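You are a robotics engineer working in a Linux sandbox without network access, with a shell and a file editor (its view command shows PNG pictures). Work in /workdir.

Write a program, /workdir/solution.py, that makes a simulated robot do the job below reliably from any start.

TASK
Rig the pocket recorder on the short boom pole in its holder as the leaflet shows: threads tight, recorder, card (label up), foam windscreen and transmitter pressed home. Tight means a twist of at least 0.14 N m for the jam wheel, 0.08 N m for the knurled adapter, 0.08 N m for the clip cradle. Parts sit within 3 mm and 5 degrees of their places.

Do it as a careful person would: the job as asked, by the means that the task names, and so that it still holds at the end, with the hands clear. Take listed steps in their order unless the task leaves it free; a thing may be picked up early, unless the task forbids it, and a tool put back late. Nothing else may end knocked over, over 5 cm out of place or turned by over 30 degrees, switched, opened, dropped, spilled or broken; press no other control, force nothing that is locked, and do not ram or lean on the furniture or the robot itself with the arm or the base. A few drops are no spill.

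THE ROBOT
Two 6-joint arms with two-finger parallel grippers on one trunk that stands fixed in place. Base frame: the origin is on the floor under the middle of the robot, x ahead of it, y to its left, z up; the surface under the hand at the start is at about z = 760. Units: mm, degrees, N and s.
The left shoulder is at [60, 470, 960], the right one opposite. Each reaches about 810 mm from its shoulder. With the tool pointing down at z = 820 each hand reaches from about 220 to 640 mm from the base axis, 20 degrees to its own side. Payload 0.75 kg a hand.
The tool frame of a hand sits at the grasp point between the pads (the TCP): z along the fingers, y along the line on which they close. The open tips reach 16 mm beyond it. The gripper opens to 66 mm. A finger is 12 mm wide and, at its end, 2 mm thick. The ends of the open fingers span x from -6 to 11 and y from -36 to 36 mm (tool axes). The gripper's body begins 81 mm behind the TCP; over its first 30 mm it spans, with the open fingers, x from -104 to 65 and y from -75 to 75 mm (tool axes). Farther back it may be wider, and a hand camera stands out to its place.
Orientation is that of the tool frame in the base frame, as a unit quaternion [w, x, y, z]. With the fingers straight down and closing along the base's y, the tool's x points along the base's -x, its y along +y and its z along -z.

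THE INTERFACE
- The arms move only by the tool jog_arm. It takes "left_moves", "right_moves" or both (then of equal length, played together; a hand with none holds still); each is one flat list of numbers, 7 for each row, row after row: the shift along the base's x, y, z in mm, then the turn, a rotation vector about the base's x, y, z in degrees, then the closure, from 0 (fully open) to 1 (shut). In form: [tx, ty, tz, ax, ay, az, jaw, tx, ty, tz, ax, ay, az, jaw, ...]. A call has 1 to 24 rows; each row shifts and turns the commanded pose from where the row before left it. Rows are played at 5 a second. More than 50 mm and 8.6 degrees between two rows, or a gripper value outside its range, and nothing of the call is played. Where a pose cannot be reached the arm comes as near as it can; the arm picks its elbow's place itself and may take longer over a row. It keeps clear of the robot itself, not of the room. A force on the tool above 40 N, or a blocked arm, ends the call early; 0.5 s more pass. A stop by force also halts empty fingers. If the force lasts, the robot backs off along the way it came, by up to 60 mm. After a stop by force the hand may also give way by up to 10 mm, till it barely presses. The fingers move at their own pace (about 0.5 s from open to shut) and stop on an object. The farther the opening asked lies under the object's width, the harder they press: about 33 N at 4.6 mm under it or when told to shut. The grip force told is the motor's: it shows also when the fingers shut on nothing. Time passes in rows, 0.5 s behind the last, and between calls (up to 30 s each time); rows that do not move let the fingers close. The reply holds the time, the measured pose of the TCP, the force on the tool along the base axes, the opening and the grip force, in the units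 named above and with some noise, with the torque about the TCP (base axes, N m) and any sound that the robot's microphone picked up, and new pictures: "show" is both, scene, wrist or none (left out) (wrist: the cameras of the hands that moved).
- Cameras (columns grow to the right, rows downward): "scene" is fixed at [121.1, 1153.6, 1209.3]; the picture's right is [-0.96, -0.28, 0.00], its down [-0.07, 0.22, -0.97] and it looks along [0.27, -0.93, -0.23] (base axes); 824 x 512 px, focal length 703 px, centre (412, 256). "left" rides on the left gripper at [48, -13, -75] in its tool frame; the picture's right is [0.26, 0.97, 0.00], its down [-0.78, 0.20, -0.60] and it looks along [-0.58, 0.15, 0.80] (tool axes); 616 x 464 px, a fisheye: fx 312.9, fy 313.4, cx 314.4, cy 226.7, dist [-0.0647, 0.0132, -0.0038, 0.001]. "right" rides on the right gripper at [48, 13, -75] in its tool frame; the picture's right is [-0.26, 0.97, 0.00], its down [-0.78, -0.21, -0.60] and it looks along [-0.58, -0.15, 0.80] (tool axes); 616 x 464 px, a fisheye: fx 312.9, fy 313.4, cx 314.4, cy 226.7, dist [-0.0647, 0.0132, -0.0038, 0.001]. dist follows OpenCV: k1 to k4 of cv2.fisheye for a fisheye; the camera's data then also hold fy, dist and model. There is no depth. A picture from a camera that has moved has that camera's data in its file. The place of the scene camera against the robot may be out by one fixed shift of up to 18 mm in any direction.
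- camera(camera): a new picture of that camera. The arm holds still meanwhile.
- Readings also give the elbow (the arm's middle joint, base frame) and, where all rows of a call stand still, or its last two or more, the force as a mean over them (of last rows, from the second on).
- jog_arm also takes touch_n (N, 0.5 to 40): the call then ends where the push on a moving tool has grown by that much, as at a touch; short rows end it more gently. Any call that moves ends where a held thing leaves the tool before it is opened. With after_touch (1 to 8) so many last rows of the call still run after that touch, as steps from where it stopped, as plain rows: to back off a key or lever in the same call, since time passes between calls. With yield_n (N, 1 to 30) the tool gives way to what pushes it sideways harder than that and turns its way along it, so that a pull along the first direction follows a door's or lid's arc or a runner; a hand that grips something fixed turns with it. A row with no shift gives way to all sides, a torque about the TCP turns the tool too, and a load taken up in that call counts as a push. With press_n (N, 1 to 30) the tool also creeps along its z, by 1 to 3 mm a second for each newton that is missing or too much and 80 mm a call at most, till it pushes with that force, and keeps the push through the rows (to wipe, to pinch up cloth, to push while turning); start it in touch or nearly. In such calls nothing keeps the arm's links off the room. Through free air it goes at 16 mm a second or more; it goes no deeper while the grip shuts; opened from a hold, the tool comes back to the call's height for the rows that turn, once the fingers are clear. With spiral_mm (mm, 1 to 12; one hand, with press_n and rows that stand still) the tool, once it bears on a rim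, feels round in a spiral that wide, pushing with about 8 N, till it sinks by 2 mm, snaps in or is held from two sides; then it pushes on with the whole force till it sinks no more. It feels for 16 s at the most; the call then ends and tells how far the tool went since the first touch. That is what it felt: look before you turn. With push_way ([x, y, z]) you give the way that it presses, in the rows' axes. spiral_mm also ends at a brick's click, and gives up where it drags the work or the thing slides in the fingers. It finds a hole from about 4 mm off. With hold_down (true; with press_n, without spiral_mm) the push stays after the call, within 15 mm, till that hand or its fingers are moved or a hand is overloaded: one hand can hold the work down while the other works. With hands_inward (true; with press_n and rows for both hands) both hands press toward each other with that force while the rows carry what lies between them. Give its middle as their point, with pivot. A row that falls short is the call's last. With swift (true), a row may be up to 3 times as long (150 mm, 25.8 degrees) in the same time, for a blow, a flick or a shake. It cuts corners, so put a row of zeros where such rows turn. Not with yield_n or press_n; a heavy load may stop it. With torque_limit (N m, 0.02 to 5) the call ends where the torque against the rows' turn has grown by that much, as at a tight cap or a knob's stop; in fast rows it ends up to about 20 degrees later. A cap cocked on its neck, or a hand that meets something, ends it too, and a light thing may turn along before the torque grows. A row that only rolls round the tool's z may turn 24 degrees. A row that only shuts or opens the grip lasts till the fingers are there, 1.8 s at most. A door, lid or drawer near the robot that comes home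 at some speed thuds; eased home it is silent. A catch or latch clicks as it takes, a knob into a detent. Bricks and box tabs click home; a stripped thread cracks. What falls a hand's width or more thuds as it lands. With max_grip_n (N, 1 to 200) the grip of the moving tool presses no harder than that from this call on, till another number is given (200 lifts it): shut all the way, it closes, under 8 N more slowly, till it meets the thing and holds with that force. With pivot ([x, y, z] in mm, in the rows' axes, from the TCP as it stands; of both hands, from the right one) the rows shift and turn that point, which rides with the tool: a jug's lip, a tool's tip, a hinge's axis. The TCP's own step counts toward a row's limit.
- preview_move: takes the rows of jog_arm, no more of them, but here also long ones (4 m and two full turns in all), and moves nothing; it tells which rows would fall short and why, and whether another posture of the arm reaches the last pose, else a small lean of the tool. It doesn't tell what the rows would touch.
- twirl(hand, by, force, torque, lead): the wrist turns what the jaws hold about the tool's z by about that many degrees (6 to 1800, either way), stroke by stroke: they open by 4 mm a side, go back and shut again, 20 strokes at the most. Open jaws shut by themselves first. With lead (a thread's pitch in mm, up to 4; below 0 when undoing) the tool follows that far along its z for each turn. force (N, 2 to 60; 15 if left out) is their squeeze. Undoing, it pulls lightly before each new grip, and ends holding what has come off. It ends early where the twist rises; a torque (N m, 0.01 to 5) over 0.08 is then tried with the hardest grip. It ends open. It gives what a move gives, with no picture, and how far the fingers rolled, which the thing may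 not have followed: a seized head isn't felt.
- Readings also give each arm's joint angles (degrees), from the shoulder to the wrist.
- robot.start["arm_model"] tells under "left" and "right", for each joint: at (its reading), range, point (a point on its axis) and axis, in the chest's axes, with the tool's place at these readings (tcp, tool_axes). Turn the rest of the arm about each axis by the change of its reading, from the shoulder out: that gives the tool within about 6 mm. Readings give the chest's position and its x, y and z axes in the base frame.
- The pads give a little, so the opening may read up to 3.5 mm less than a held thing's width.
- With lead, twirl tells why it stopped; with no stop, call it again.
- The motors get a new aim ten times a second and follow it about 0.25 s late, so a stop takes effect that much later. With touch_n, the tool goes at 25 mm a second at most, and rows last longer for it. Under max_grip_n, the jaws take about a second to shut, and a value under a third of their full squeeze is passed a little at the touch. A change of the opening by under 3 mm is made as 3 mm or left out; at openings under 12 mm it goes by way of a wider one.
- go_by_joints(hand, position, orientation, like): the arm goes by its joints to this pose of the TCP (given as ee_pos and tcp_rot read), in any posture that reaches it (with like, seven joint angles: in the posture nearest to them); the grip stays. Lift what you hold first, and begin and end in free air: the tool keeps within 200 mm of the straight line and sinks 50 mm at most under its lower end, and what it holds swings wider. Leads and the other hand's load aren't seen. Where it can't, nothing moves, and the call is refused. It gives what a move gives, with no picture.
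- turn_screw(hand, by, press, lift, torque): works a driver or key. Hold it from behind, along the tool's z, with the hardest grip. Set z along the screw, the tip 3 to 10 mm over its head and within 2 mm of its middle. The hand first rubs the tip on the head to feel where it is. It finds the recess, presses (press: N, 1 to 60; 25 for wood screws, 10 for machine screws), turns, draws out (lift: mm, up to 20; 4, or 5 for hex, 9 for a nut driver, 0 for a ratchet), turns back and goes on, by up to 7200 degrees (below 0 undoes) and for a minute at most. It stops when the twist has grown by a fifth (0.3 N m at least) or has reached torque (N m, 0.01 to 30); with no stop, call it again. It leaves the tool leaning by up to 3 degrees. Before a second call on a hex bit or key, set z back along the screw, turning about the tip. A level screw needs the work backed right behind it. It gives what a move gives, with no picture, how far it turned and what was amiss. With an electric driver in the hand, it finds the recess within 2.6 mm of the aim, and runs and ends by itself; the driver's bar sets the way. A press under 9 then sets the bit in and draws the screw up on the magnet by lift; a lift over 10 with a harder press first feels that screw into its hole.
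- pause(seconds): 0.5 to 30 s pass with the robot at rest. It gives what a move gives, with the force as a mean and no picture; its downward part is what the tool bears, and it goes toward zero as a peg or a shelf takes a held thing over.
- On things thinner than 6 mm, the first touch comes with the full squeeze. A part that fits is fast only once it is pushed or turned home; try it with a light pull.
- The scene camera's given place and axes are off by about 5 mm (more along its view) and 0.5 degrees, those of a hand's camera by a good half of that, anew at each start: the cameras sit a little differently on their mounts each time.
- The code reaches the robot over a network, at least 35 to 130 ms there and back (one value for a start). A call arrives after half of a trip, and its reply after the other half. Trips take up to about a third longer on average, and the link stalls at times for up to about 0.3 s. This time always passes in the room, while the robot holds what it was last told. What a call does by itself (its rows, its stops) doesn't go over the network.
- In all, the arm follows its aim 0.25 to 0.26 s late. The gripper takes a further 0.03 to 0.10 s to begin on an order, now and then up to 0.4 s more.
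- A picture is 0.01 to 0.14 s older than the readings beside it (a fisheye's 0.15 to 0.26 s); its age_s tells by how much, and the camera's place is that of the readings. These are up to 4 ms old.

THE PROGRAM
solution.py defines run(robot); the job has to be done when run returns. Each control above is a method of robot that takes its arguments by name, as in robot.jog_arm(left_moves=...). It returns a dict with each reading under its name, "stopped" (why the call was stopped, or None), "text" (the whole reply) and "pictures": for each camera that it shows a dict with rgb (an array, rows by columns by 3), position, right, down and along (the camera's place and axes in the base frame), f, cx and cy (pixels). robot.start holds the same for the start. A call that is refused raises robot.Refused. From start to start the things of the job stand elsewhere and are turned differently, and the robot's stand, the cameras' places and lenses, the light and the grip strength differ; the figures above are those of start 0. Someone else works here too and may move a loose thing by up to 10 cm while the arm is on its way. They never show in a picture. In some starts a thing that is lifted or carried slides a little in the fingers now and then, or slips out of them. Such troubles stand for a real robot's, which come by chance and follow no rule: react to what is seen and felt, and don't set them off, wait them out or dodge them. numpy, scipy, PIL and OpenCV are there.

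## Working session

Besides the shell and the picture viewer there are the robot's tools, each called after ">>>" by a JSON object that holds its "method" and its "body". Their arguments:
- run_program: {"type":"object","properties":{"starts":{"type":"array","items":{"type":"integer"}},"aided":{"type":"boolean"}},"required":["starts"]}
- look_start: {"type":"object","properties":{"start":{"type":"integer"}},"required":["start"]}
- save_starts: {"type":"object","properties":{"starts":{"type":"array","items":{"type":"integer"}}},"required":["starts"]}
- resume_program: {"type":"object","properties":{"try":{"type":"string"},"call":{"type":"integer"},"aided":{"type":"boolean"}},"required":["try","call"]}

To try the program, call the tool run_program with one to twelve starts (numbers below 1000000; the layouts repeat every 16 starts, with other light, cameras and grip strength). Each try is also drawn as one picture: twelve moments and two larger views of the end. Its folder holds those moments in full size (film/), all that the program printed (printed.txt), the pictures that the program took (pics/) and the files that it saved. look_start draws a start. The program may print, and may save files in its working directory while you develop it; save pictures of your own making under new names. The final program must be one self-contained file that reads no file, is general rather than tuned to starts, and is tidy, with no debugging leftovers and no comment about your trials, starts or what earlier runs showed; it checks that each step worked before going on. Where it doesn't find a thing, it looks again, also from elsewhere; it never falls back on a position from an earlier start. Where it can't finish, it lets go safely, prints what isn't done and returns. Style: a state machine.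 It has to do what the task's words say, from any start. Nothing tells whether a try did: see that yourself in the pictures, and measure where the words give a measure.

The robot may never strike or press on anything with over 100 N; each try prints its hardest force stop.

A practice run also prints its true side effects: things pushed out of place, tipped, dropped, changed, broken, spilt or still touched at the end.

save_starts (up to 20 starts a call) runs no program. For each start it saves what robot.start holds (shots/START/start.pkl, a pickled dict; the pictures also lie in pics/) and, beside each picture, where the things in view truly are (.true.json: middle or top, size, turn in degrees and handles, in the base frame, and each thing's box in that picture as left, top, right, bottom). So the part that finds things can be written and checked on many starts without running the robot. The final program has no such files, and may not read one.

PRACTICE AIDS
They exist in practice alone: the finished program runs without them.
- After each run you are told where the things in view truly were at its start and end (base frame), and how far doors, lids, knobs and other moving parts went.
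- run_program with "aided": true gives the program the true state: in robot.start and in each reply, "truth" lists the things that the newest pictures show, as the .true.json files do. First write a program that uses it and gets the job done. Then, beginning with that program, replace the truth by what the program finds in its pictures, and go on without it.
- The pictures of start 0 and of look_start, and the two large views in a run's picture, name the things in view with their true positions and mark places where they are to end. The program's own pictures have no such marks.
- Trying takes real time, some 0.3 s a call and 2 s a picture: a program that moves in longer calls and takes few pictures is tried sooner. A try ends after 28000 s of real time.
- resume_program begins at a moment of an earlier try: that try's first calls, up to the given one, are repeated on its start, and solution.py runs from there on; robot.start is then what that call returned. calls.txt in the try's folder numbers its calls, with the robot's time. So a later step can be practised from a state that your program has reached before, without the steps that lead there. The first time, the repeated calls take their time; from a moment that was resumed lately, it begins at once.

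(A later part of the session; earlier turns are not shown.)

```bash
cd /workdir/dev; cat ../src/70_handling.py ../src/55_hand.py
```

```text
# ----------------------------------------------------------------------------------------------------------------------
# Taking parts, and setting them down where another grip is needed
# ----------------------------------------------------------------------------------------------------------------------
PAD, TIP = 4.0, 15.5
CAMERA_PLACE = (48.0, 0.0, -75.0)
# How far a part may shift and turn in the fingers before it has to be taken anew.
SLIDES = {"card": (np.inf, np.inf), "foam": (10.0, 20.0)}
# Where a fallen part can be pinched, along which of its axes, and how wide it is there.
PINCH_POINTS = {"wheel": [((0, 0, 7.5), 0, 47.0)], "adapter": [],
                "cradle": [((0, -30, 27), 0, 58.4), ((0, 0, 9.7), 2, 19.5)],
                "recorder": [((0, 8, 15), 0, 52.0), ((0, 8, 15.1), 2, 30.2)],
                "card": [((0, 0, z), 0, 24.0) for z in (16, 9, 26)] + [((x, 0, 16), 2, 32.0) for x in (0, -6)],
                "foam": [((0, 0, 24), 0, 58.0), ((0, 0, 24), 1, 42.6)],
                "transmitter": [((0, 0, 31), 0, 20.0), ((0, 0, 31), 1, 16.2)]}
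# A part gets from one side to another by way of standing on its end.
ON_END = {"cradle": [EY], "recorder": [EY], "foam": [EZ], "transmitter": [-EZ]}
# A card that lies flat is laid on the recorder with its end sticking out, to be taken by its faces.
SHELF = pose((3.0, 27.5, 31.5), np.column_stack([EY, EZ, EX]))


def pinches(point, turns, bite):
    """Tool frames with the pads at a point and the finger tips `bite` mm beyond it."""
    pad = np.stack(np.broadcast_arrays(PAD, 0.0, TIP - np.asarray(bite, float)), axis=-1)
    return pose(point - (turns @ pad[..., None])[..., 0], turns)


def ring_grips(turns, low, high):
    """Grips round an upright cylinder between two heights, with the finger tips just over the lower one."""
    upright, sideways = np.abs(turns[..., 2, 2]), np.abs(turns[..., 2, 0])
    height = np.minimum(high - 2.0, low + 1.2 + 5.0 * upright + 5.0 * sideways)
    bite = np.maximum((height - low - 1.2 - 5.0 * sideways) / upright, 1.5)
    return pinches(np.multiply.outer(height, EZ), turns, bite)


def grips(name):
    """The ways to hold a part, as tool frames in the part's axes, and how much each is worse than the best."""
    def family(azimuths, leans):
        azimuth, lean, spin = corners(azimuths, leans, (0.0, 180.0)).T
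        return tool_turns(azimuth, lean, spin), np.abs(lean)

    if name == "wheel":
        turns, lean = family(np.arange(0, 360, 15), np.arange(0, 50, 8))
        return ring_grips(turns, 0.0, WHEEL_HEIGHT), lean / 45.0
    if name == "adapter":
        turns, lean = map(np.concatenate, zip(family(np.arange(0, 360, 30), (0, 10, 20, 30, 40)),
                                              family((-90, 90), np.r_[44:60:3, 60:140:10])))
        return pinches(9.0 * EZ, turns, 6.0), np.maximum(lean / 60.0, (lean - 45.0) / 8.0)
    if name == "cradle":
        turns, lean = family((90, -90), np.arange(0, 62, 4))
        return pinches((0.0, -22.0, 27.0), turns, 5.0), lean / 45.0
    if name == "recorder":
        turns, lean = family((90, -90), np.arange(0, 50, 4))
        return pinches((0.0, -3.0, 18.0), turns, 8.0), lean / 45.0
    if name == "card":
        turns, lean = family((0, 180), np.arange(0, 50, 4))
        return pinches((0.0, 0.0, 28.0), turns, 3.0), lean / 40.0
    turns, lean = family((-90, 90), np.arange(36, 140, 4))
    if name == "foam":
        return pinches((0.0, 0.0, 28.0), turns, 7.0), np.abs(lean - 75.0) / 60.0
    tools = pinches((0.0, 0.0, 36.0), turns, 3.0)
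    plug_hidden = np.clip((10.0 - apply(tools, [CAMERA_PLACE])[:, 0, 2]) / 25.0, 0.0, None)
    return tools, np.abs(lean - 70.0) / 60.0 + plug_hidden


def turning_grips(name):
    """More ways to hold a part that has fallen, good only for laying it down anew: (tool frames, width) for each."""
    families = []
    for point, axis, width in PINCH_POINTS[name]:
        sense, angle, _ = corners((1, -1), np.arange(0, 360, 6), (0,)).T
        turns = np.roll(np.eye(3), axis - 1, axis=0) @ about(2, 90.0 - 90.0 * sense) @ about(1, angle)
        if name == "card":
            turns = turns[np.abs(turns[:, 1, 2]) > 0.7]
        families.append((pinches(point, turns, -2.0 - 4.0 * np.abs(turns[:, 1, 0]) if name == "card" else 4.0), width))
    return families


def jaw_for(width):
    return min(OPEN, width + 16.0)


class Handler(Bench):
    def __init__(self, robot):
        super().__init__(robot)
        self.holds, self.slides = {}, dict.fromkeys(WIDTHS, 0)

    def ease(self, hand, tools, jaw, boxes):
        """How comfortably a hand passes through rows of tool frames (... x steps x 4 x 4): -inf if it cannot."""
        q = hand.calibration.joints(tools)
        slack = hand.kinematics.slack(q).min(axis=-1)
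        good = (slack > 3.0) & (np.abs(np.diff(q, axis=-2)).max(axis=(-1, -2)) < 60.0)
        ease = np.full(slack.shape, -np.inf)
        if good.any():
            balls = hand_balls(jaw)
            balls[:, 3] += np.clip((TIP - balls[:, 2] - 10.0) / 12.0, 0.0, 6.0)
            room = room_for(tools[good], balls, boxes).min(axis=-1) - 1.5
            floor = room_for(tools[good], balls, FLOORS).min(axis=-1)
            elbow, wrist = q[good][..., 2].min(axis=-1) - hand.kinematics.crank, q[good][..., 4].min(axis=-1)
            ease[good] = np.where((room > 0.0) & (floor > 0.0), np.minimum(slack[good] / 12.0, 1.5) + np.minimum(room / 6.0, 1.0)
                                  + np.minimum(wrist / 40.0, 0.7) - np.maximum(0.0, 45.0 - elbow) / 15.0, -np.inf)
        return ease

    def ease_of_taking(self, hand, name, frames, tools, width):
        """The same for taking a part from each of some places (or leaving it there) by each of some grips.
        The fingers come from above and close as level as the part lies; only the card's faces may be taken flat."""
        at = frames[:, None] @ tools
        askew = norm(frames[:, 2, :3] - nearest_up(name, frames))[:, None]
        usable = ((np.abs(at[..., 2, 1]) < 0.1 + askew) & (at[..., 2, 2] < -0.2)) | (width == WIDTHS["card"])
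        at, ease = at[usable], np.full(usable.shape, -np.inf)
        steps = np.stack([at @ pose((0.0, 0.0, -50.0)), at, shifted(at, (0.0, 0.0, 35.0))], axis=1)
        boxes = self.boxes(name, "recorder" if name == "card" else name)
        ease[usable] = self.ease(hand, steps, jaw_for(width), boxes) - (1.0 + at[:, 2, 2])
        return ease

    def free_places(self, name, lying):
        """Frames in which a part that was `lying` so could be left, and how much each is worse than the best."""
        ups, places, costs = UPS[name][:1 + (name == "adapter")] * (name != "card"), [], []
        if name in self.upset and name not in ("wheel", "adapter"):
            ups = np.unique(ups + ON_END.get(name, []) + [nearest_up(name, lying)], axis=0)
        for up in ups:
            frames = resting(name, up, self.random.uniform(-1.0, 1.0, (1200, 2)) * BOARD_HALF,
                             self.random.uniform(-180.0, 180.0, 1200))
            points = apply(frames, inner_points(name))
            room = np.minimum(clearance(points, 0.0, self.boxes(name)),
                              20.0 + (BOARD_HALF - np.abs(points[..., :2])).min(axis=(1, 2)))
            best = np.argsort(-np.minimum(room, 30.0), kind="stable")[:200]
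            places += list(frames[best[room[best] > min(24.0, room.max() - 8.0)]])
            costs += [1.0 * (norm(up - np.array(UPS[name])).min() > 0.1)] * (len(places) - len(costs))
        if name == "card":
            shelves = [swung(SHELF, apply(SHELF, middle_of(name)), yaw * EZ) for yaw in (0.0, 8.0, -8.0)]
            places += list(self.parts["recorder"] @ np.array(shelves + [flipped(name, shelf, EZ) for shelf in shelves]))
            costs += [0.0, 0.5, 0.5] * 2
        return np.array(places), np.array(costs)

    def plan(self, name, ways, without=()):
        """How to get a part along one of several ways (frames x steps): (hand, grip, width, way, None) if one grip
        will do, else (hand, grip, width, None, place) for the first of the places where it has to be set down.
        None if no grip reaches the part."""
        (tools, cost), width, here = grips(name), WIDTHS[name], self.parts[name][None]
        boxes, at_goal, best = self.boxes(name, *without), {}, (-np.inf, None)
        for hand in self.hands.values():
            ease = self.ease(hand, ways[None] @ tools[:, None, None], width + 8.0, boxes) - cost[:, None]
            total, at_goal[hand] = ease + self.ease_of_taking(hand, name, here, tools, width).T, ease.max(axis=1)
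            grip, way = np.unravel_index(total.argmax(), total.shape)
            if total[grip, way] > best[0]:
                best = (total[grip, way], (hand, tools[grip], width, ways[way], None))
        if best[0] > 3.5 or (name == "card" and best[1]):
            return best[1]
        places, costs = self.free_places(name, here[0])
        families = [(tools, width)] + turning_grips(name) * (name in self.upset)
        tables = [(hand, *family, self.ease_of_taking(hand, name, np.concatenate([here, places]), *family))
                  for family in families for hand in self.hands.values()]
        worth = np.max([(ease[1:] + at_goal[hand]).max(axis=1) for hand, _, _, ease in tables[:2]], axis=0)
        for _ in range(4):
            for hand, tools, width, ease in tables:
                leaving = (worth - costs - 1.8)[:, None] + 0.25 * (ease[1:] - 3.0)
                total = leaving.max(axis=0) + 0.25 * (ease - 3.0)
                worth, grip = np.maximum(worth, total[1:].max(axis=1)), total[0].argmax()
                if total[0, grip] > best[0]:
                    best = (total[0, grip], (hand, tools[grip], width, None, places[leaving[:, grip].argmax()]))
        return best[1]

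    def move_neighbour(self, name):
        """Set aside a loose part that lies close to this one. False if there is none that can be taken."""
        points = apply(self.parts[name], outer_points(name))
        gaps = {other: clearance(points, 0.0, boxes_at(frame, BOUNDS[other])) for other, frame in self.parts.items()
                if other in WIDTHS and other not in (name, "card") and frame[2, 3] < STUD_SHOULDER - 10.0}
        for other in sorted((other for other in gaps if gaps[other] < 25.0), key=gaps.get):
            self.find(other)
            (places, costs), (tools, _), best = self.free_places(other, self.parts[other]), grips(other), (-np.inf,)
            for hand in self.hands.values():
                ease = self.ease_of_taking(hand, other, np.concatenate([[self.parts[other]], places]), tools, WIDTHS[other])
                total = ease[0] + ease[1:] - costs[:, None]
                place, grip = np.unravel_index(total.argmax(), total.shape)
                best = max(best, (total.max(), hand, tools[grip], places[place]), key=lambda option: option[0])
            if np.isfinite(best[0]):
                note('aside', other, best[0], best[3][:3, 3])
                self.lift(best[1], other, best[2], WIDTHS[other])
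                self.set_down(best[1], best[3])
                return True
        return False

    def shove(self, name):
        """Push a part toward more room with the tips of the shut fingers."""
        points, ways = apply(self.parts[name], outer_points(name)), about(2, np.arange(0.0, 360.0, 15.0))[:, :, 0]
        moved = points + np.array([0.0, 15.0, 30.0, 45.0])[:, None, None] * ways[:, None, None]
        room = np.minimum(clearance(moved, 0.0, self.boxes(name) + boxes_at(self.parts["holder"], OVERHANG)),
                          (BOARD_HALF - np.abs(moved[..., :2])).min(axis=(2, 3)))
        worth = np.minimum(room[:, -1] - room[:, 0], 40.0) / 10.0 + np.minimum(room.min(axis=1) - room[:, 0] + 1.0, 0.0)
        starts = points.mean(axis=0) + (((points - points.mean(axis=0)) @ ways.T).min(axis=0) - 12.0)[:, None] * ways
        starts[:, 2] = points[:, 2].min() + np.clip(0.3 * np.ptp(points[:, 2]), 0.5, 8.0)
        turns = tool_turns(*corners(np.arange(0, 360, 30), np.arange(0, 71, 10), np.arange(0, 360, 90)).T)
        tools, best = pinches(starts[:, None], turns, 0.0), (-np.inf, None, None, None)
        ends = np.array([shifted(frames, 57.0 * way) for frames, way in zip(tools, ways)])
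        for hand in self.hands.values():
            score = (self.ease(hand, np.stack([tools @ pose((0.0, 0.0, -45.0)), tools], axis=2), 0.0, self.boxes())
                     + self.ease(hand, np.stack([tools, ends], axis=2), 0.0, self.boxes(name))) / 2.0
            score += worth[:, None] + self.random.normal(0.0, 0.3, (len(ways), 1))
            index = np.unravel_index(score.argmax(), score.shape)
            best = max(best, (score[index], hand, tools[index], ways[index[0]]), key=lambda option: option[0])
        _, hand, start, way = best
        if hand is None:
            raise Trouble("no grip reaches the " + name)
        tip = np.array([PAD, 0.0, TIP])
        note('shove', name, hand.side, way, start[:3, 2], best[0])
        self.travel(hand, hand.calibration.joints(start @ pose((0.0, 0.0, -45.0))), 0.0)
        hand.look()
        hand.slide(start @ pose((0.0, 0.0, -4.0)), 6.0)
        hand.settle(start, tip, EZ, across=2.0, along=0.7)
        for length in np.linspace(12.0, 57.0, 6):
            hand.slide(shifted(start, length * way), 3.0, free=False)
            note('   shoved', hand.miss(shifted(start, length * way), tip))
            if hand.stopped or hand.miss(shifted(start, length * way), tip)[:3] @ way > 7.0:
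                break
        self.parts[name] = shifted(self.parts[name], (length - 12.0) * way)
        self.upset.add(name)
        hand.slide(shifted(hand.tool, -5.0 * way), 4.0, free=False)
        self.withdraw(hand)
        hand.grip(OPEN)

    def inspect(self, hand, carried=False):
        """Look how the load sits in the fingers; a large change is believed only if it fits clearly better.
        A load that has been `carried` may have slid far."""
        def fit_from(seat, shift, angle, reaches):
            return Fit([picture], pieces, picture.tool @ seat,
                       loose_in_world(seat, (shift, 0.5, shift), (angle / 3.5, angle, angle / 3.5), pad), reaches, covers)

        def support(seat):
            edges = Edges(picture, pieces, picture.tool @ seat, 8)
            return edges.strength.sum() / (edges.count + 30.0) if edges.count else 0.0

        def slid(seat, since):
            change = seat @ inverse(since)
            return norm(apply(change, pad) - pad), norm(turn_of(change[:3, :3]))

        def merit(fit):
            return fit.quality - np.dot(slid(inverse(picture.tool) @ fit.frame, before), (0.002, 0.0015))

        def better(fit, seats, margin):
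            other = max((fit_from(seat, 3.0, 6.0, (14, 9, 6, 4, 3, 2, 2)) for seat in seats), key=merit)
            note('   tight/wide', round(fit.quality, 2), round(other.quality, 2), round(other.seen, 2), step_to(fit.frame, other.frame))
            return other if merit(other) > merit(fit) + margin and other.seen > 0.5 * fit.seen else fit
< truncated lines 242-348 >
...-np.inf, None)
        free, costs = self.free_places(name, hand.taken_from)
        for angle in (0.0, 12.0, -12.0, 25.0, -25.0, 40.0, -40.0)[:1 if name == "card" else None]:
            places = free @ swung(np.eye(4), middle_of(name), angle * hand.seat[1, :3])
            places[:, 2, 3] += lowest(free) - lowest(places)
            ease = self.ease_of_taking(hand, name, places, inverse(hand.seat)[None], hand.width)[:, 0]
            score = ease - costs - 0.004 * norm(places[:, :3, 3] - hand.part[:3, 3]) - abs(angle) / 8.0
            best = max(best, (score.max(), places[score.argmax()]), key=lambda option: option[0])
        self.set_down(hand, shifted(hand.taken_from, 4.0 * EZ) if best[1] is None else best[1])

    def let_go(self, keep):
        """After trouble: set down what is held, unless it is to be kept, and bring the open hand into free air."""
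        for side in list(self.out):
            hand = self.hands[side]
            try:
                if hand.load and hand.holds(hand.load, hand.width):
                    if keep:
                        continue
                    self.put_away(hand)
            except Trouble as trouble:
                print("while setting down: %s" % trouble)
            if hand.load:
                self.parts[hand.load], hand.load = resting(hand.load, UPS[hand.load][0], hand.part[:2, 3], 0.0), None
            try:
                hand.relax()
                hand.grip(min(OPEN, hand.gap + 12.0))
                self.withdraw(hand)
                hand.grip(OPEN)
            except Trouble as trouble:
                print("while letting go: %s" % trouble)

    def clear_hands(self):
        for side in list(self.out):
            try:
                self.park(self.hands[side])
            except Trouble:
                self.withdraw(self.hands[side], 60.0)
# ----------------------------------------------------------------------------------------------------------------------
# One arm with its gripper and camera
# ----------------------------------------------------------------------------------------------------------------------
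OPEN = 66.0


def sag(q):
    """How far the command must lie from a posture to hold it against gravity."""
    upper, fore, _ = gravity_levers(q)
    none = np.zeros_like(upper)
    return np.stack([none, -0.95 * upper - 0.58 * fore, -0.55 * fore, none, none, none], axis=-1)


def row_between(first, second):
    return np.r_[second[:3, 3] - first[:3, 3], turn_of(second[:3, :3] @ first[:3, :3].T)]


def tolerances(way, across, along, angle):
    """The matrix that scales an error (shift and turn) by what may be missed across a way, along it and in angle."""
    metric = np.eye(6) / angle
    metric[:3, :3] = np.outer(way, way) / along + (np.eye(3) - np.outer(way, way)) / across
    return metric


class Hand:
    """Friction gives each joint a dead band round its command; every move takes that band up ahead of the joint."""
    PLAY = np.array([0.25, 0.65, 0.52, 0.23, 0.12, 0.28])
    STIFFNESS = np.array([1.2, 3.0, 4.5, 1.8, 1.6, 1.0])
    JUMPINESS, MOST_STRAIN = 0.2, 6.6

    def __init__(self, robot, side, board):
        self.robot, self.side = robot, side
        self.kinematics = Kinematics(robot.start["arm_model"][side], robot.start["chest position"])
        self.calibration = Calibration(self.kinematics, side, board)
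        self.sounds = ""
        self.read(robot.start)
        self.aim = self.q + sag(self.q)
        self.jaw = OPEN
        self.squeeze = self.told_squeeze = 200.0
        self.gain = np.ones(3, np.float32)
        self.load, self.width = None, 0.0
        self.seat = self.meant_seat = self.taken_from = np.eye(4)

    def read(self, reply):
        self.time = reply["time"]
        self.angles, self.q = reply[self.side + "_joint angles"], self.kinematics.read(reply, self.side)
        self.gap = reply[self.side + "_finger_gap"]
        self.pinch = reply[self.side + "_finger_force"]
        self.force = np.array(reply[self.side + "_ft_force"])
        self.moment = np.array(reply[self.side + "_moment"])
        self.stopped, self.text = reply.get("stopped"), reply.get("text", "")
        self.sounds += self.text.partition("heard:")[2].partition("\n")[0]

    @property
    def tool(self):
        return self.calibration.tool(self.q)

    @property
    def part(self):
        return self.tool @ self.seat

    @property
    def twist(self):
        """The torque against a clockwise turn about the vertical, with the friction of the last joint."""
        return (self.moment @ self.tool[:3, 2]) / self.tool[2, 2]

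    def joints(self, frames):
        """Readings for tool frames near the present posture, with what the latest picture showed."""
        return self.calibration.joints(inverse(self.calibration.remainder(self.q)) @ frames)

    def send(self, aims, jaw):
        """Play commanded postures, one to a row (more where a row would be too long). True if all were played."""
        steps, last = [], self.aim
        for aim in aims:
            row = row_between(*self.kinematics.forward(np.array([last, aim])))
            count = int(max(norm(row[:3]) / 44.0, norm(row[3:]) / 8.0, np.abs(aim - last).max() / 14.0)) + 1
            steps += [last + (aim - last) * (k + 1) / count for k in range(count)]
            last = aim
        for first in range(0, len(steps), 24):
            part = steps[first:first + 24]
            frames = self.kinematics.forward(np.array([self.aim] + part))
            rows = [np.r_[row_between(a, b), np.clip(1.0 - jaw / OPEN, 0.0, 1.0)] for a, b in zip(frames, frames[1:])]
            order = {self.side + "_moves": np.ravel(rows).tolist()}
            if self.squeeze != self.told_squeeze:
                order["max_grip_n"] = self.squeeze
            try:
                self.read(self.robot.jog_arm(**order))
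            except self.robot.Refused as refusal:
                raise Trouble("a move was refused: %s" % refusal)
            self.aim, self.jaw, self.told_squeeze = part[-1], jaw, self.squeeze
            cut_short = self.stopped or "as far as the arm can" in self.text
            if cut_short:
                self.hold_here()
            if self.load and not self.holds(self.load, self.width):
                raise Lost("the %s slipped out of the fingers" % self.load)
            if cut_short:
                return False
        return True

    def hold_here(self):
        """A call that was cut short leaves the command unknown: set it so that the arm stays where it is."""
        self.aim = self.q + sag(self.q)
        frame = self.kinematics.forward(self.aim)
        x, y, z, w = Rotation.from_matrix(frame[:3, :3]).as_quat().tolist()
        try:
            self.robot.go_by_joints(hand=self.side, position=frame[:3, 3].tolist(), orientation=[w, x, y, z],
                                    like=self.angles)
        except self.robot.Refused:
            self.aim = self.q + 0.5 * sag(self.q)

    def holds(self, name, width):
        """Whether the opening of the shut fingers is that for a part of this width."""
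        return (0.38 * width if name == "foam" else max(0.4, width - 6.0)) < self.gap < width + 3.5

    def strain(self, point, forces):
        """How far the command must run ahead of the joints for a point of the tool to push with these forces."""
        slope = jacobian(lambda q: apply(self.calibration.tool(q), point), self.q)[1]
        return np.degrees(np.asarray(forces, float) @ slope / 1000.0) / self.STIFFNESS

    def strongest(self, point, way):
        """The hardest push along a way at which the arm does not yet count as blocked."""
        return self.MOST_STRAIN / np.abs(self.strain(point, way)).max()

    def follow(self, path, jaw=None, free=True, rest=0, strain=0.0):
        """Pass through postures, one to a row. In `free` air the outcome corrects what is known of the command."""
        jaw = self.jaw if jaw is None else jaw
        path = np.vstack([self.q, path])
        strain = np.broadcast_to(strain, path[1:].shape)
        ways, anchor, way = [], self.q, np.zeros(6)
        for q in path[1:]:
            moving = np.abs(q - anchor) > 0.1
            way, anchor = np.where(moving, np.sign(q - anchor), way), np.where(moving, q, anchor)
            ways.append(way)
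        aims = list(path[1:] + sag(path[1:]) + np.array(ways) * self.PLAY + strain)
        aims = [self.q + sag(self.q) + 0.7 * ways[0] * self.PLAY + strain[0]] + aims + aims[-1:] * rest
        done = self.send(aims, jaw)
        if done and free:
            offset = self.aim - self.q - sag(self.q)
            went = way * (self.q - path[0]) > 0.15
            lash = np.where(went | (np.ptp(path, axis=0) > 2.0), way * self.PLAY, np.clip(offset, -self.PLAY, self.PLAY))
            self.aim = self.aim + 0.7 * (lash - offset)
        return done

    def line(self, goal, step=10.0, angle=4.0):
        """Postures along the straight way of the tool to a frame."""
        start = self.tool
        change = step_to(start, goal)
        count = int(max(norm(change[:3]) / step, norm(change[3:]) / angle)) + 1
        return self.joints(np.array([nudged(start, change * (k + 1) / count) for k in range(count)]))

    def slide(self, goal, step=10.0, **options):
        path = self.line(goal, step)
        if self.kinematics.slack(path).min() < -8.0:
            raise Trouble("out of reach")
        return self.follow(path, **options)

    def miss(self, goal, point):
        return small_steps(self.tool @ pose(point), goal @ pose(point))

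    def steering(self, point, metric, errors):
        """Joint steps that undo errors of a point of the tool. The large joints jerk, so few of them are used."""
        here = self.tool @ pose(point)
        slope = metric @ jacobian(lambda q: small_steps(here, self.calibration.tool(q) @ pose(point)), self.q)[1]
        errors, choices = np.atleast_2d(errors) @ metric, []
        for used in corners((0, 1), (0, 1), (0, 1)):
            part = slope * np.r_[used, 1, 1, 1]
            steps = errors @ part @ np.linalg.inv(part.T @ part + 0.05 * np.eye(6))
            jerks = (norm(part.T[:3]) ** 2).sum() * self.JUMPINESS ** 2 / 2
            choices.append((np.mean(norm(errors - steps @ part.T) ** 2) + jerks, steps))
        return min(choices, key=lambda choice: choice[0])[1]

    def settle(self, goal, point=np.zeros(3), way=EZ, across=0.8, along=1.5, angle=1.5, tries=6):
        """Bring a point of the tool to its place within the tolerances across and along a way."""
        metric = tolerances(way, across, along, angle)
        for _ in range(tries):
            error = self.miss(goal, point)
            if norm(metric @ error) < 1.2:
                return True
            if not self.follow(self.q + self.steering(point, metric, error), rest=1):
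                return False
        return norm(metric @ self.miss(goal, point)) < 2.0

    def plunge(self, goal, point, way, circles=(), force=0.0):
        """Press a point of the tool along a way toward its place, then rub round it in circles of these radii."""
        error = self.miss(goal, point)
        side = unit(np.cross(way, EX if abs(way[0]) < 0.8 else EY))
        rubs = [np.r_[radius * turn(way * angle) @ side, 0, 0, 0] for radius in circles for angle in range(0, 360, 45)]
        errors = np.array([0.5 * error, error] + [error + rub for rub in rubs] + [error] * bool(rubs))
        return self.follow(self.q + self.steering(point, tolerances(way, 0.4, 1.5, 2.0), errors), free=False, rest=1,
                           strain=self.strain(point, force * way))

    def push(self, goal, point, way, force, lead=1.5):
        """Push a point of the tool along the line that leads to its place, with about that force."""
        ahead = self.miss(goal, point)[:3] @ way
        target = self.joints(shifted(goal, (lead - ahead) * way))
        self.follow([target], free=False, rest=2, strain=self.strain(point, force * way))
        return self.miss(goal, point)[:3] @ way

    def relax(self):
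        """Stop pushing on whatever the tool touches."""
        self.follow([self.q], free=False)

    def wait(self, rows=1):
        return self.send([self.aim] * rows, self.jaw)

    def grip(self, jaw, squeeze=200.0):
        """Work the fingers and wait until they stand."""
        self.jaw = jaw
        if jaw < self.gap:
            self.squeeze = squeeze
        for _ in range(4):
            before = self.gap
            self.wait(2)
            pressing = jaw < self.gap and self.pinch > 0.7 * min(squeeze, 22.0)
            if pressing or abs(self.gap - jaw) < 1.5 or abs(self.gap - before) < 0.4:
                break
        self.squeeze = squeeze

    def look(self, cells=0):
        """A picture with the camera's true pose: from the grid where it shows, else from the joints."""
        self.wait(2)
        picture = Picture(self.robot.camera(camera=self.side)["pictures"][self.side])
        picture.frame = self.tool @ self.calibration.mount
        picture.fingers = picture.hidden = paint(picture, finger_pieces(self.gap), self.tool, 14 if cells else 3)
        if self.load:
            picture.hidden = picture.hidden | paint(picture, SHAPES[self.load], self.tool @ self.seat, 8)
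        green = is_green(picture.soft) & (picture.hidden == 0)
        if green.sum() > 8000:
            self.gain = (BOARD_GREEN / np.median(picture.soft[green], axis=0)).astype(np.float32)
        grid = GridFit(picture, picture.frame)
        if grid.solve(cells):
            doubt = 1.0 + 2.0 * (len(self.calibration.sightings) < 6)
            away = small_steps(picture.frame, grid.frame)
            if cells or (norm(away[:3]) < 5.0 * doubt and norm(away[3:]) < 1.5 * doubt):
                self.calibration.add_sighting(self.q, grid.frame, grid.information)
                picture.frame, picture.located = self.tool @ self.calibration.mount, True
                if grid.support > 400:
                    picture.frame = grid.frame
        picture.soft = picture.soft * self.gain
        picture.hidden = picture.fingers
        picture.tool = picture.frame @ inverse(self.calibration.mount)
        return picture

    def find_fingers(self, picture):
        """Learn from the edges of the open fingers how the camera sits on the tool."""
        masked, picture.hidden = picture.hidden, np.zeros_like(picture.hidden)
        camera = inverse(self.calibration.mount)
        fingers = [Piece(apply(camera, piece.points), "dark") for piece in finger_pieces(self.gap)[:2]]
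        fit = Fit([picture], fingers, picture.frame, loose(4.0, 0.5), (24, 16, 10, 6, 4, 3, 2, 2))
        picture.hidden = masked
        if fit.quality > 0.3:
            mount = inverse(fit.frame @ camera) @ picture.frame
            axes = np.kron(np.eye(2), mount[:3, :3])
            self.calibration.add_seat(mount, axes @ np.linalg.inv(fit.spread) @ axes.T)
        return fit
```

```bash
cd /workdir/dev; sed -n 240,350p ../src/70_handling.py; for s in 48 49 50 51 52 53 54 55 56 57; do echo $s; ./n.sh 052_start$s 170 | grep -E "inspect foam" | awk '{print $(NF-6), $(NF-7), $(NF-8)}' | head -0; grep -E "^inspect foam" /workdir/*/052_start$s/printed.txt 2>/dev/null | head -0; done; cat n.sh
```

```text
            note('   tight/wide', round(fit.quality, 2), round(other.quality, 2), round(other.seen, 2), step_to(fit.frame, other.frame))
            return other if merit(other) > merit(fit) + margin and other.seen > 0.5 * fit.seen else fit

        picture, name, before, pad = hand.look(), hand.load, hand.seat, np.array([PAD, 0.0, 10.0])
        squash = max(0.0, 1.0 - (hand.gap + 1.4) / hand.width) * before[1, :3] ** 2
        pieces = held_pieces(name, squash, unit(apply(inverse(before), hand.calibration.mount[:3, 3]) - middle_of(name)))
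        covers = self.covers("holder", "stud", "wheel", "adapter") if name in ("card", "transmitter") else ()
        fit = fit_from(before, 1.0, 2.2, (5, 3, 2, 2))
        fit = better(fit, [shifted(before, shift) for shift in 4.0 * np.array([0 * EX, EX, -EX, EZ, -EZ])], 0.07)
        if carried and fit.quality < 0.55:
            angles = np.arange(-24, 25, 12) if name == "foam" else np.arange(-60, 61, 12)
            seats = [shifted(swung(before, pad, angle * EY), (x, 0.0, z))
                     for x, z, angle in corners(np.arange(-12, 13, 4), np.arange(-8, 17, 4), angles)]
            fit = better(fit, sorted(seats, key=support)[-12:], 0.09 + 0.04 * self.slides[name])
        note('inspect', name, step_to(before, inverse(picture.tool) @ fit.frame), round(fit.quality, 2), round(fit.seen, 2), hand.gap, off_truth(self, name, fit.frame))
        if fit.quality > 0.25:
            hand.seat = inverse(picture.tool) @ fit.frame
        if carried and np.any(np.array(slid(hand.seat, hand.meant_seat)) > SLIDES.get(name, (6.0, 12.0))):
            self.slides[name] += 1
            raise Slid("the %s has slid in the fingers" % name)
        return picture

    def take(self, hand, name, grip, width):
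        """Close the fingers on a part where a last picture shows it."""
        self.travel(hand, hand.calibration.joints(self.parts[name] @ grip @ pose((0.0, 0.0, -50.0))), OPEN)
        if not self.refit(name, [hand.look()]):
            raise Trouble("the %s is no longer where it was" % name)
        goal, pad = self.parts[name] @ grip, np.array([PAD, 0.0, TIP - 5.0])
        near = goal @ pose((0.0, 0.0, -22.0))
        hand.slide(near, jaw=jaw_for(width))
        hand.settle(near, pad, goal[:3, 1], across=3.0, along=1.2)
        hand.slide(goal, 5.0)
        hand.settle(goal, pad, EZ, across=1.6, along=1.0)
        note('take', name, hand.miss(goal, pad), hand.force)
        if norm(hand.miss(goal, pad)[:3]) > 5.0:
            raise Trouble("the fingers did not get round the " + name)
        by_edges = name == "card" and width > WIDTHS[name]
        for _ in range(2 * by_edges):
            hand.plunge(shifted(goal, -4.5 * EZ), pad, -EZ, force=0.5)
        hand.grip(0.0, 6.0 if by_edges else 15.0 if name == "foam" else 200.0)
        if not hand.holds(name, width):
            raise Trouble("the fingers missed the " + name)
        hand.load, hand.width, hand.taken_from = name, width, self.parts.pop(name)
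        hand.seat = inverse(hand.tool) @ hand.taken_from
        hand.seat[1, 3] = inverse(grip)[1, 3]
        hand.meant_seat = hand.seat if by_edges else inverse(grip)

    def lift(self, hand, name, grip, width):
        self.take(hand, name, grip, width)
        hand.slide(shifted(hand.tool, 35.0 * EZ), 7.0)
        self.inspect(hand, carried=True)

    def release(self, hand):
        name = hand.load
        hand.relax()
        self.parts[name], hand.load = squared_up(name, hand.part), None
        hand.grip(min(OPEN, hand.width + 12.0))
        self.withdraw(hand)

    def withdraw(self, hand, back=45.0):
        """Draw the open fingers back along themselves, or as near to that as the wrist allows."""
        tool = hand.tool
        paths = [hand.line(shifted(tool, length * unit(rise * EZ - tool[:3, 2])))
                 for length in (back, 0.6 * back) for rise in (0.0, 0.6, 2.0)]
        slacks = np.array([hand.kinematics.slack(path).min() for path in paths])
        hand.follow(paths[np.argmax(np.minimum(slacks, 0.0))])

    def set_down(self, hand, place):
        def over(height):
            return shifted(place, height * EZ) @ inverse(hand.seat)

        self.travel(hand, hand.calibration.joints(over(25.0)))
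        self.inspect(hand)
        hand.slide(over(7.0), 5.0)
        hand.settle(over(5.0), np.array([PAD, 0.0, TIP]), across=0.8, tries=3)
        hand.slide(over(-0.8), 3.0, free=False)
        self.release(hand)

    def fetch(self, name, ways, without=()):
        """Get a part into a hand that can take it along one of the ways. Gives that hand and way."""
        for hand in self.hands.values():
            if hand.load == name and name in self.holds:
                ease = self.ease(hand, ways @ inverse(hand.seat), WIDTHS[name] + 8.0, self.boxes(name, *without))
                return hand, ways[ease.argmax()]
            if hand.load:
                self.put_away(hand)
        self.holds.pop(name, None)
        for _ in range(8):
            self.find(name)
            plan = self.plan(name, ways, without)
            if plan is None:
                if not self.move_neighbour(name):
                    self.shove(name)
                continue
            hand, grip, width, way, place = plan
            note('plan', name, hand.side, 'grip', grip[:3, 2], grip[:3, 0], width, 'relay' if way is None else 'direct', None if place is None else (place[:3, 3], place[2, :3]))
            self.lift(hand, name, grip, width)
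            if way is not None:
                self.holds[name] = hand, grip
                return hand, way
            self.set_down(hand, place)
        raise Trouble("found no good grip on the " + name)

    def put_away(self, hand):
        """Set the load down close by, as near to its resting attitude as the hand can bring it, or where it was."""
        def lowest(frames):
            return apply(frames, solid_points(name))[..., 2].min(axis=1)

        name, best = hand.load, (-np.inf, None)
        free, costs = self.free_places(name, hand.taken_from)
        for angle in (0.0, 12.0, -12.0, 25.0, -25.0, 40.0, -40.0)[:1 if name == "card" else None]:
48
49
50
51
52
53
54
55
56
57
#!/bin/bash
d=/workdir/runs/$1; [ -d $d ] || d=$(ls -d /workdir/runs/${1:-}* | tail -1)
grep -v -e '^look.*True' -e tight/ $d/notes.txt | sed 's/np.float64//g;s/None//;s/  */ /g;s/ spin.*gap/ gap/' | cut -c1-${2:-150}
```

```bash
cd /workdir/dev; for s in 48 49 50 51 52 53 54 55 56 57; do echo "== $s"; ./n.sh 052_start$s 170 | grep -E "^(plan foam|refit foam|take foam|inspect foam)" | head -5; done
```

```text
== 48
plan foam right grip [ 0. -1. -0.2] [-0. 0.2 -1. ] 58.0 direct 
refit foam [ 0. -0.6 0.3 0.8 -0.1 0.2] 0.61 1.0 TRUTH [-0.1 -1.3 -0.6] tilt 90/90
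take foam [-0. 1.4 0.3 0.4 0.3 -0.3] [-5.6 -0.7 0.8]
inspect foam [ 0.4 -0.1 -0.9 -1.6 -0.5 0.1] 0.75 0.73 37.8 TRUTH [-0.5 -1. -0.3] tilt 89/90
inspect foam [-0.2 -1.2 0.2 -1.7 0.2 -0.1] 0.83 0.73 37.8 TRUTH [ 0.3 -0.3 -0.2] tilt 87/91
== 49
plan foam right grip [ 0. -1. -0.2] [ 0. -0.2 1. ] 58.0 direct 
refit foam [-0.4 -0.3 0. 0.8 0.5 -0.5] 0.72 1.0 TRUTH [-1.7 -1.1 0.2] tilt 89/90
take foam [ 0.1 -0.6 -0. -0.1 0.5 -0.1] [-4.1 -0.7 0.8]
inspect foam [-0.4 -0.5 -2.4 -0.1 -0. 0.3] 0.72 0.73 38.2 TRUTH [-0.5 -1.7 0.2] tilt 89/90
inspect foam [-0.4 0.9 0.6 0.3 0.1 -0.1] 0.63 0.71 38.2 TRUTH [-0.4 -1.7 1.3] tilt 90/89
== 50
plan foam right grip [ 0. -1. -0.2] [-0. 0.2 -1. ] 58.0 direct 
refit foam [ 0.1 0.8 0.3 0.1 -0.3 0.1] 0.74 1.0 TRUTH [-0.7 -1.4 0.9] tilt 88/90
take foam [ 0. -1.1 -0.1 0.1 -0. -0.1] [-4.9 -1.3 1.3]
inspect foam [-0. -1.2 -2.6 -1.1 -0. -0.3] 0.83 0.72 37.9 TRUTH [-1.1 -1.3 0.2] tilt 87/90
inspect foam [ 0. -0.8 0.1 -1.8 -0.1 0.1] 0.75 0.72 37.9 TRUTH [ 0.4 -1.8 0.5] tilt 88/87
== 51
plan foam right grip [ 0. -1. -0.2] [-0. 0.2 -1. ] 58.0 direct 
refit foam [-0.2 0.7 0.1 -0.2 -0.1 0.4] 0.7 1.0 TRUTH [-0.6 -1.5 1.5] tilt 90/90
take foam [ 1. 0.1 -0.4 0. -0.2 -0.1] [0.4 0.9 1.5]
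inspect foam [ 0.2 -2.3 -0.3 -1.5 -0.1 0.1] 0.76 0.72 38.2 TRUTH [-0.5 -1.2 -0.2] tilt 88/90
inspect foam [-0.1 -1. 0.2 -1.2 0.1 -0.1] 0.75 0.72 38.2 TRUTH [0.4 0.1 0.3] tilt 89/92
== 52
plan foam right grip [ 0. -1. -0.2] [-0. 0.2 -1. ] 58.0 direct 
refit foam [ 0.2 -0.8 0.5 0.6 -0.2 0.3] 0.6 1.0 TRUTH [-0. -1.4 -0.9] tilt 90/90
take foam [ 1.1 0.9 0.7 0.2 -0.3 -0.1] [ 4.4 1.6 -0.8]
inspect foam [ 0.1 -0.3 -1.1 -1.5 -0.1 0.1] 0.78 0.71 38.0 TRUTH [-0.8 -1.6 -0.8] tilt 88/90
inspect foam [-0.1 -0.9 0. -1.8 0.1 0.1] 0.81 0.71 38.0 TRUTH [0.3 0. 0.2] tilt 88/91
== 53
plan foam right grip [ 0. -1. -0.2] [-0. 0.2 -1. ] 58.0 direct 
refit foam [ 0.2 -0.7 0.5 0.4 -0.1 0.4] 0.67 1.0 TRUTH [-0.1 -1.3 -0.8] tilt 90/90
take foam [ 0.5 -0.6 -0.1 0.1 -0.2 -0.1] [1.4 0.1 3.1]
inspect foam [ 0.1 -0.8 -1.2 -2.8 0.1 0.1] 0.87 0.72 37.8 TRUTH [-0.8 -1.6 0.2] tilt 87/90
inspect foam [-0.1 -0.4 0.1 -0.4 0.1 0.1] 0.87 0.72 37.8 TRUTH [0.4 0.4 0.5] tilt 89/93
== 54
plan foam right grip [ 0. -1. -0.2] [-0. 0.2 -1. ] 58.0 direct 
refit foam [ 0.3 0.4 0.2 -0.3 -0.3 0.8] 0.65 1.0 TRUTH [-0.2 -1.2 -0.3] tilt 91/90
take foam [-0.7 -0.5 -0.1 0.1 -0.1 -0.2] [ 1.5 -0.4 3. ]
inspect foam [ 0.2 -0.9 -1.8 -3.6 0. -0.3] 0.86 0.71 37.8 TRUTH [-0.9 -1.1 0.3] tilt 88/90
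inspect foam [-0.1 -0.4 0.1 -0.4 0.3 -0.1] 0.87 0.72 37.8 TRUTH [ 0.7 -0.3 1. ] tilt 90/92
== 55
plan foam right grip [ 0. -1. -0.2] [-0. 0.2 -1. ] 58.0 direct 
refit foam [0. 0.1 0.3 0.3 0.2 0.5] 0.79 1.0 TRUTH [-1.4 -1.4 0. ] tilt 91/90
take foam [ 0.6 0.9 0. -0. -0.2 -0.2] [ 1.3 -0.3 1.4]
inspect foam [ 0.2 -1.4 -0.5 -3.3 -0.1 -0. ] 0.89 0.71 38.2 TRUTH [-1.2 -1.6 0.6] tilt 88/90
inspect foam [-0.1 -0.5 0.1 -0.7 0. -0.1] 0.86 0.71 38.2 TRUTH [-0.1 -0.2 0.7] tilt 89/92
== 56
plan foam right grip [ 0. -1. 0.] [ 0. -0. -1.] 58.0 relay (array([ 45.5, -333.7, 21.2]), array([0., 1., 0.]))
refit foam [-0. 0.2 0. 0.6 0.3 0.8] 0.81 1.0 TRUTH [-0.6 -1.2 0.1] tilt 90/90
take foam [-0.3 -1. -0.7 0.2 -0.1 -0.1] [0.5 1.3 2.7]
inspect foam [ 0.2 -0.5 0.5 -0.3 0. -0.1] 0.73 0.8 38.2 TRUTH [-0.3 -0.9 -0.6] tilt 90/90
inspect foam [-0.2 -0.3 0.1 -0.2 0.2 -0.2] 0.73 0.81 38.2 TRUTH [-0. -1.3 -0.4] tilt 89/89
== 57
plan foam right grip [ 0. -1. -0.2] [-0. 0.2 -1. ] 58.0 direct 
refit foam [-0.1 -0.3 0.4 0.3 -0.3 0.3] 0.62 1.0 TRUTH [ 0. -1.3 -0.7] tilt 90/90
take foam [-0.1 0.1 -0.7 0.1 -0.5 -0. ] [-3.2 0.2 -1. ]
inspect foam [ 0.1 -0.4 -0.8 -2.6 0.1 0.1] 0.74 0.74 38.6 TRUTH [-0.4 -1.4 0.3] tilt 87/90
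inspect foam [-0.1 -1.5 0.3 -2.4 0.1 -0.1] 0.82 0.74 38.6 TRUTH [ 0.8 -0.5 0.4] tilt 87/92
```

```bash
cd /workdir/dev; ./n.sh 052_start49 170 | awk '/set in the foam/{f=1} f' | head -150
```

```text
(no output)
```

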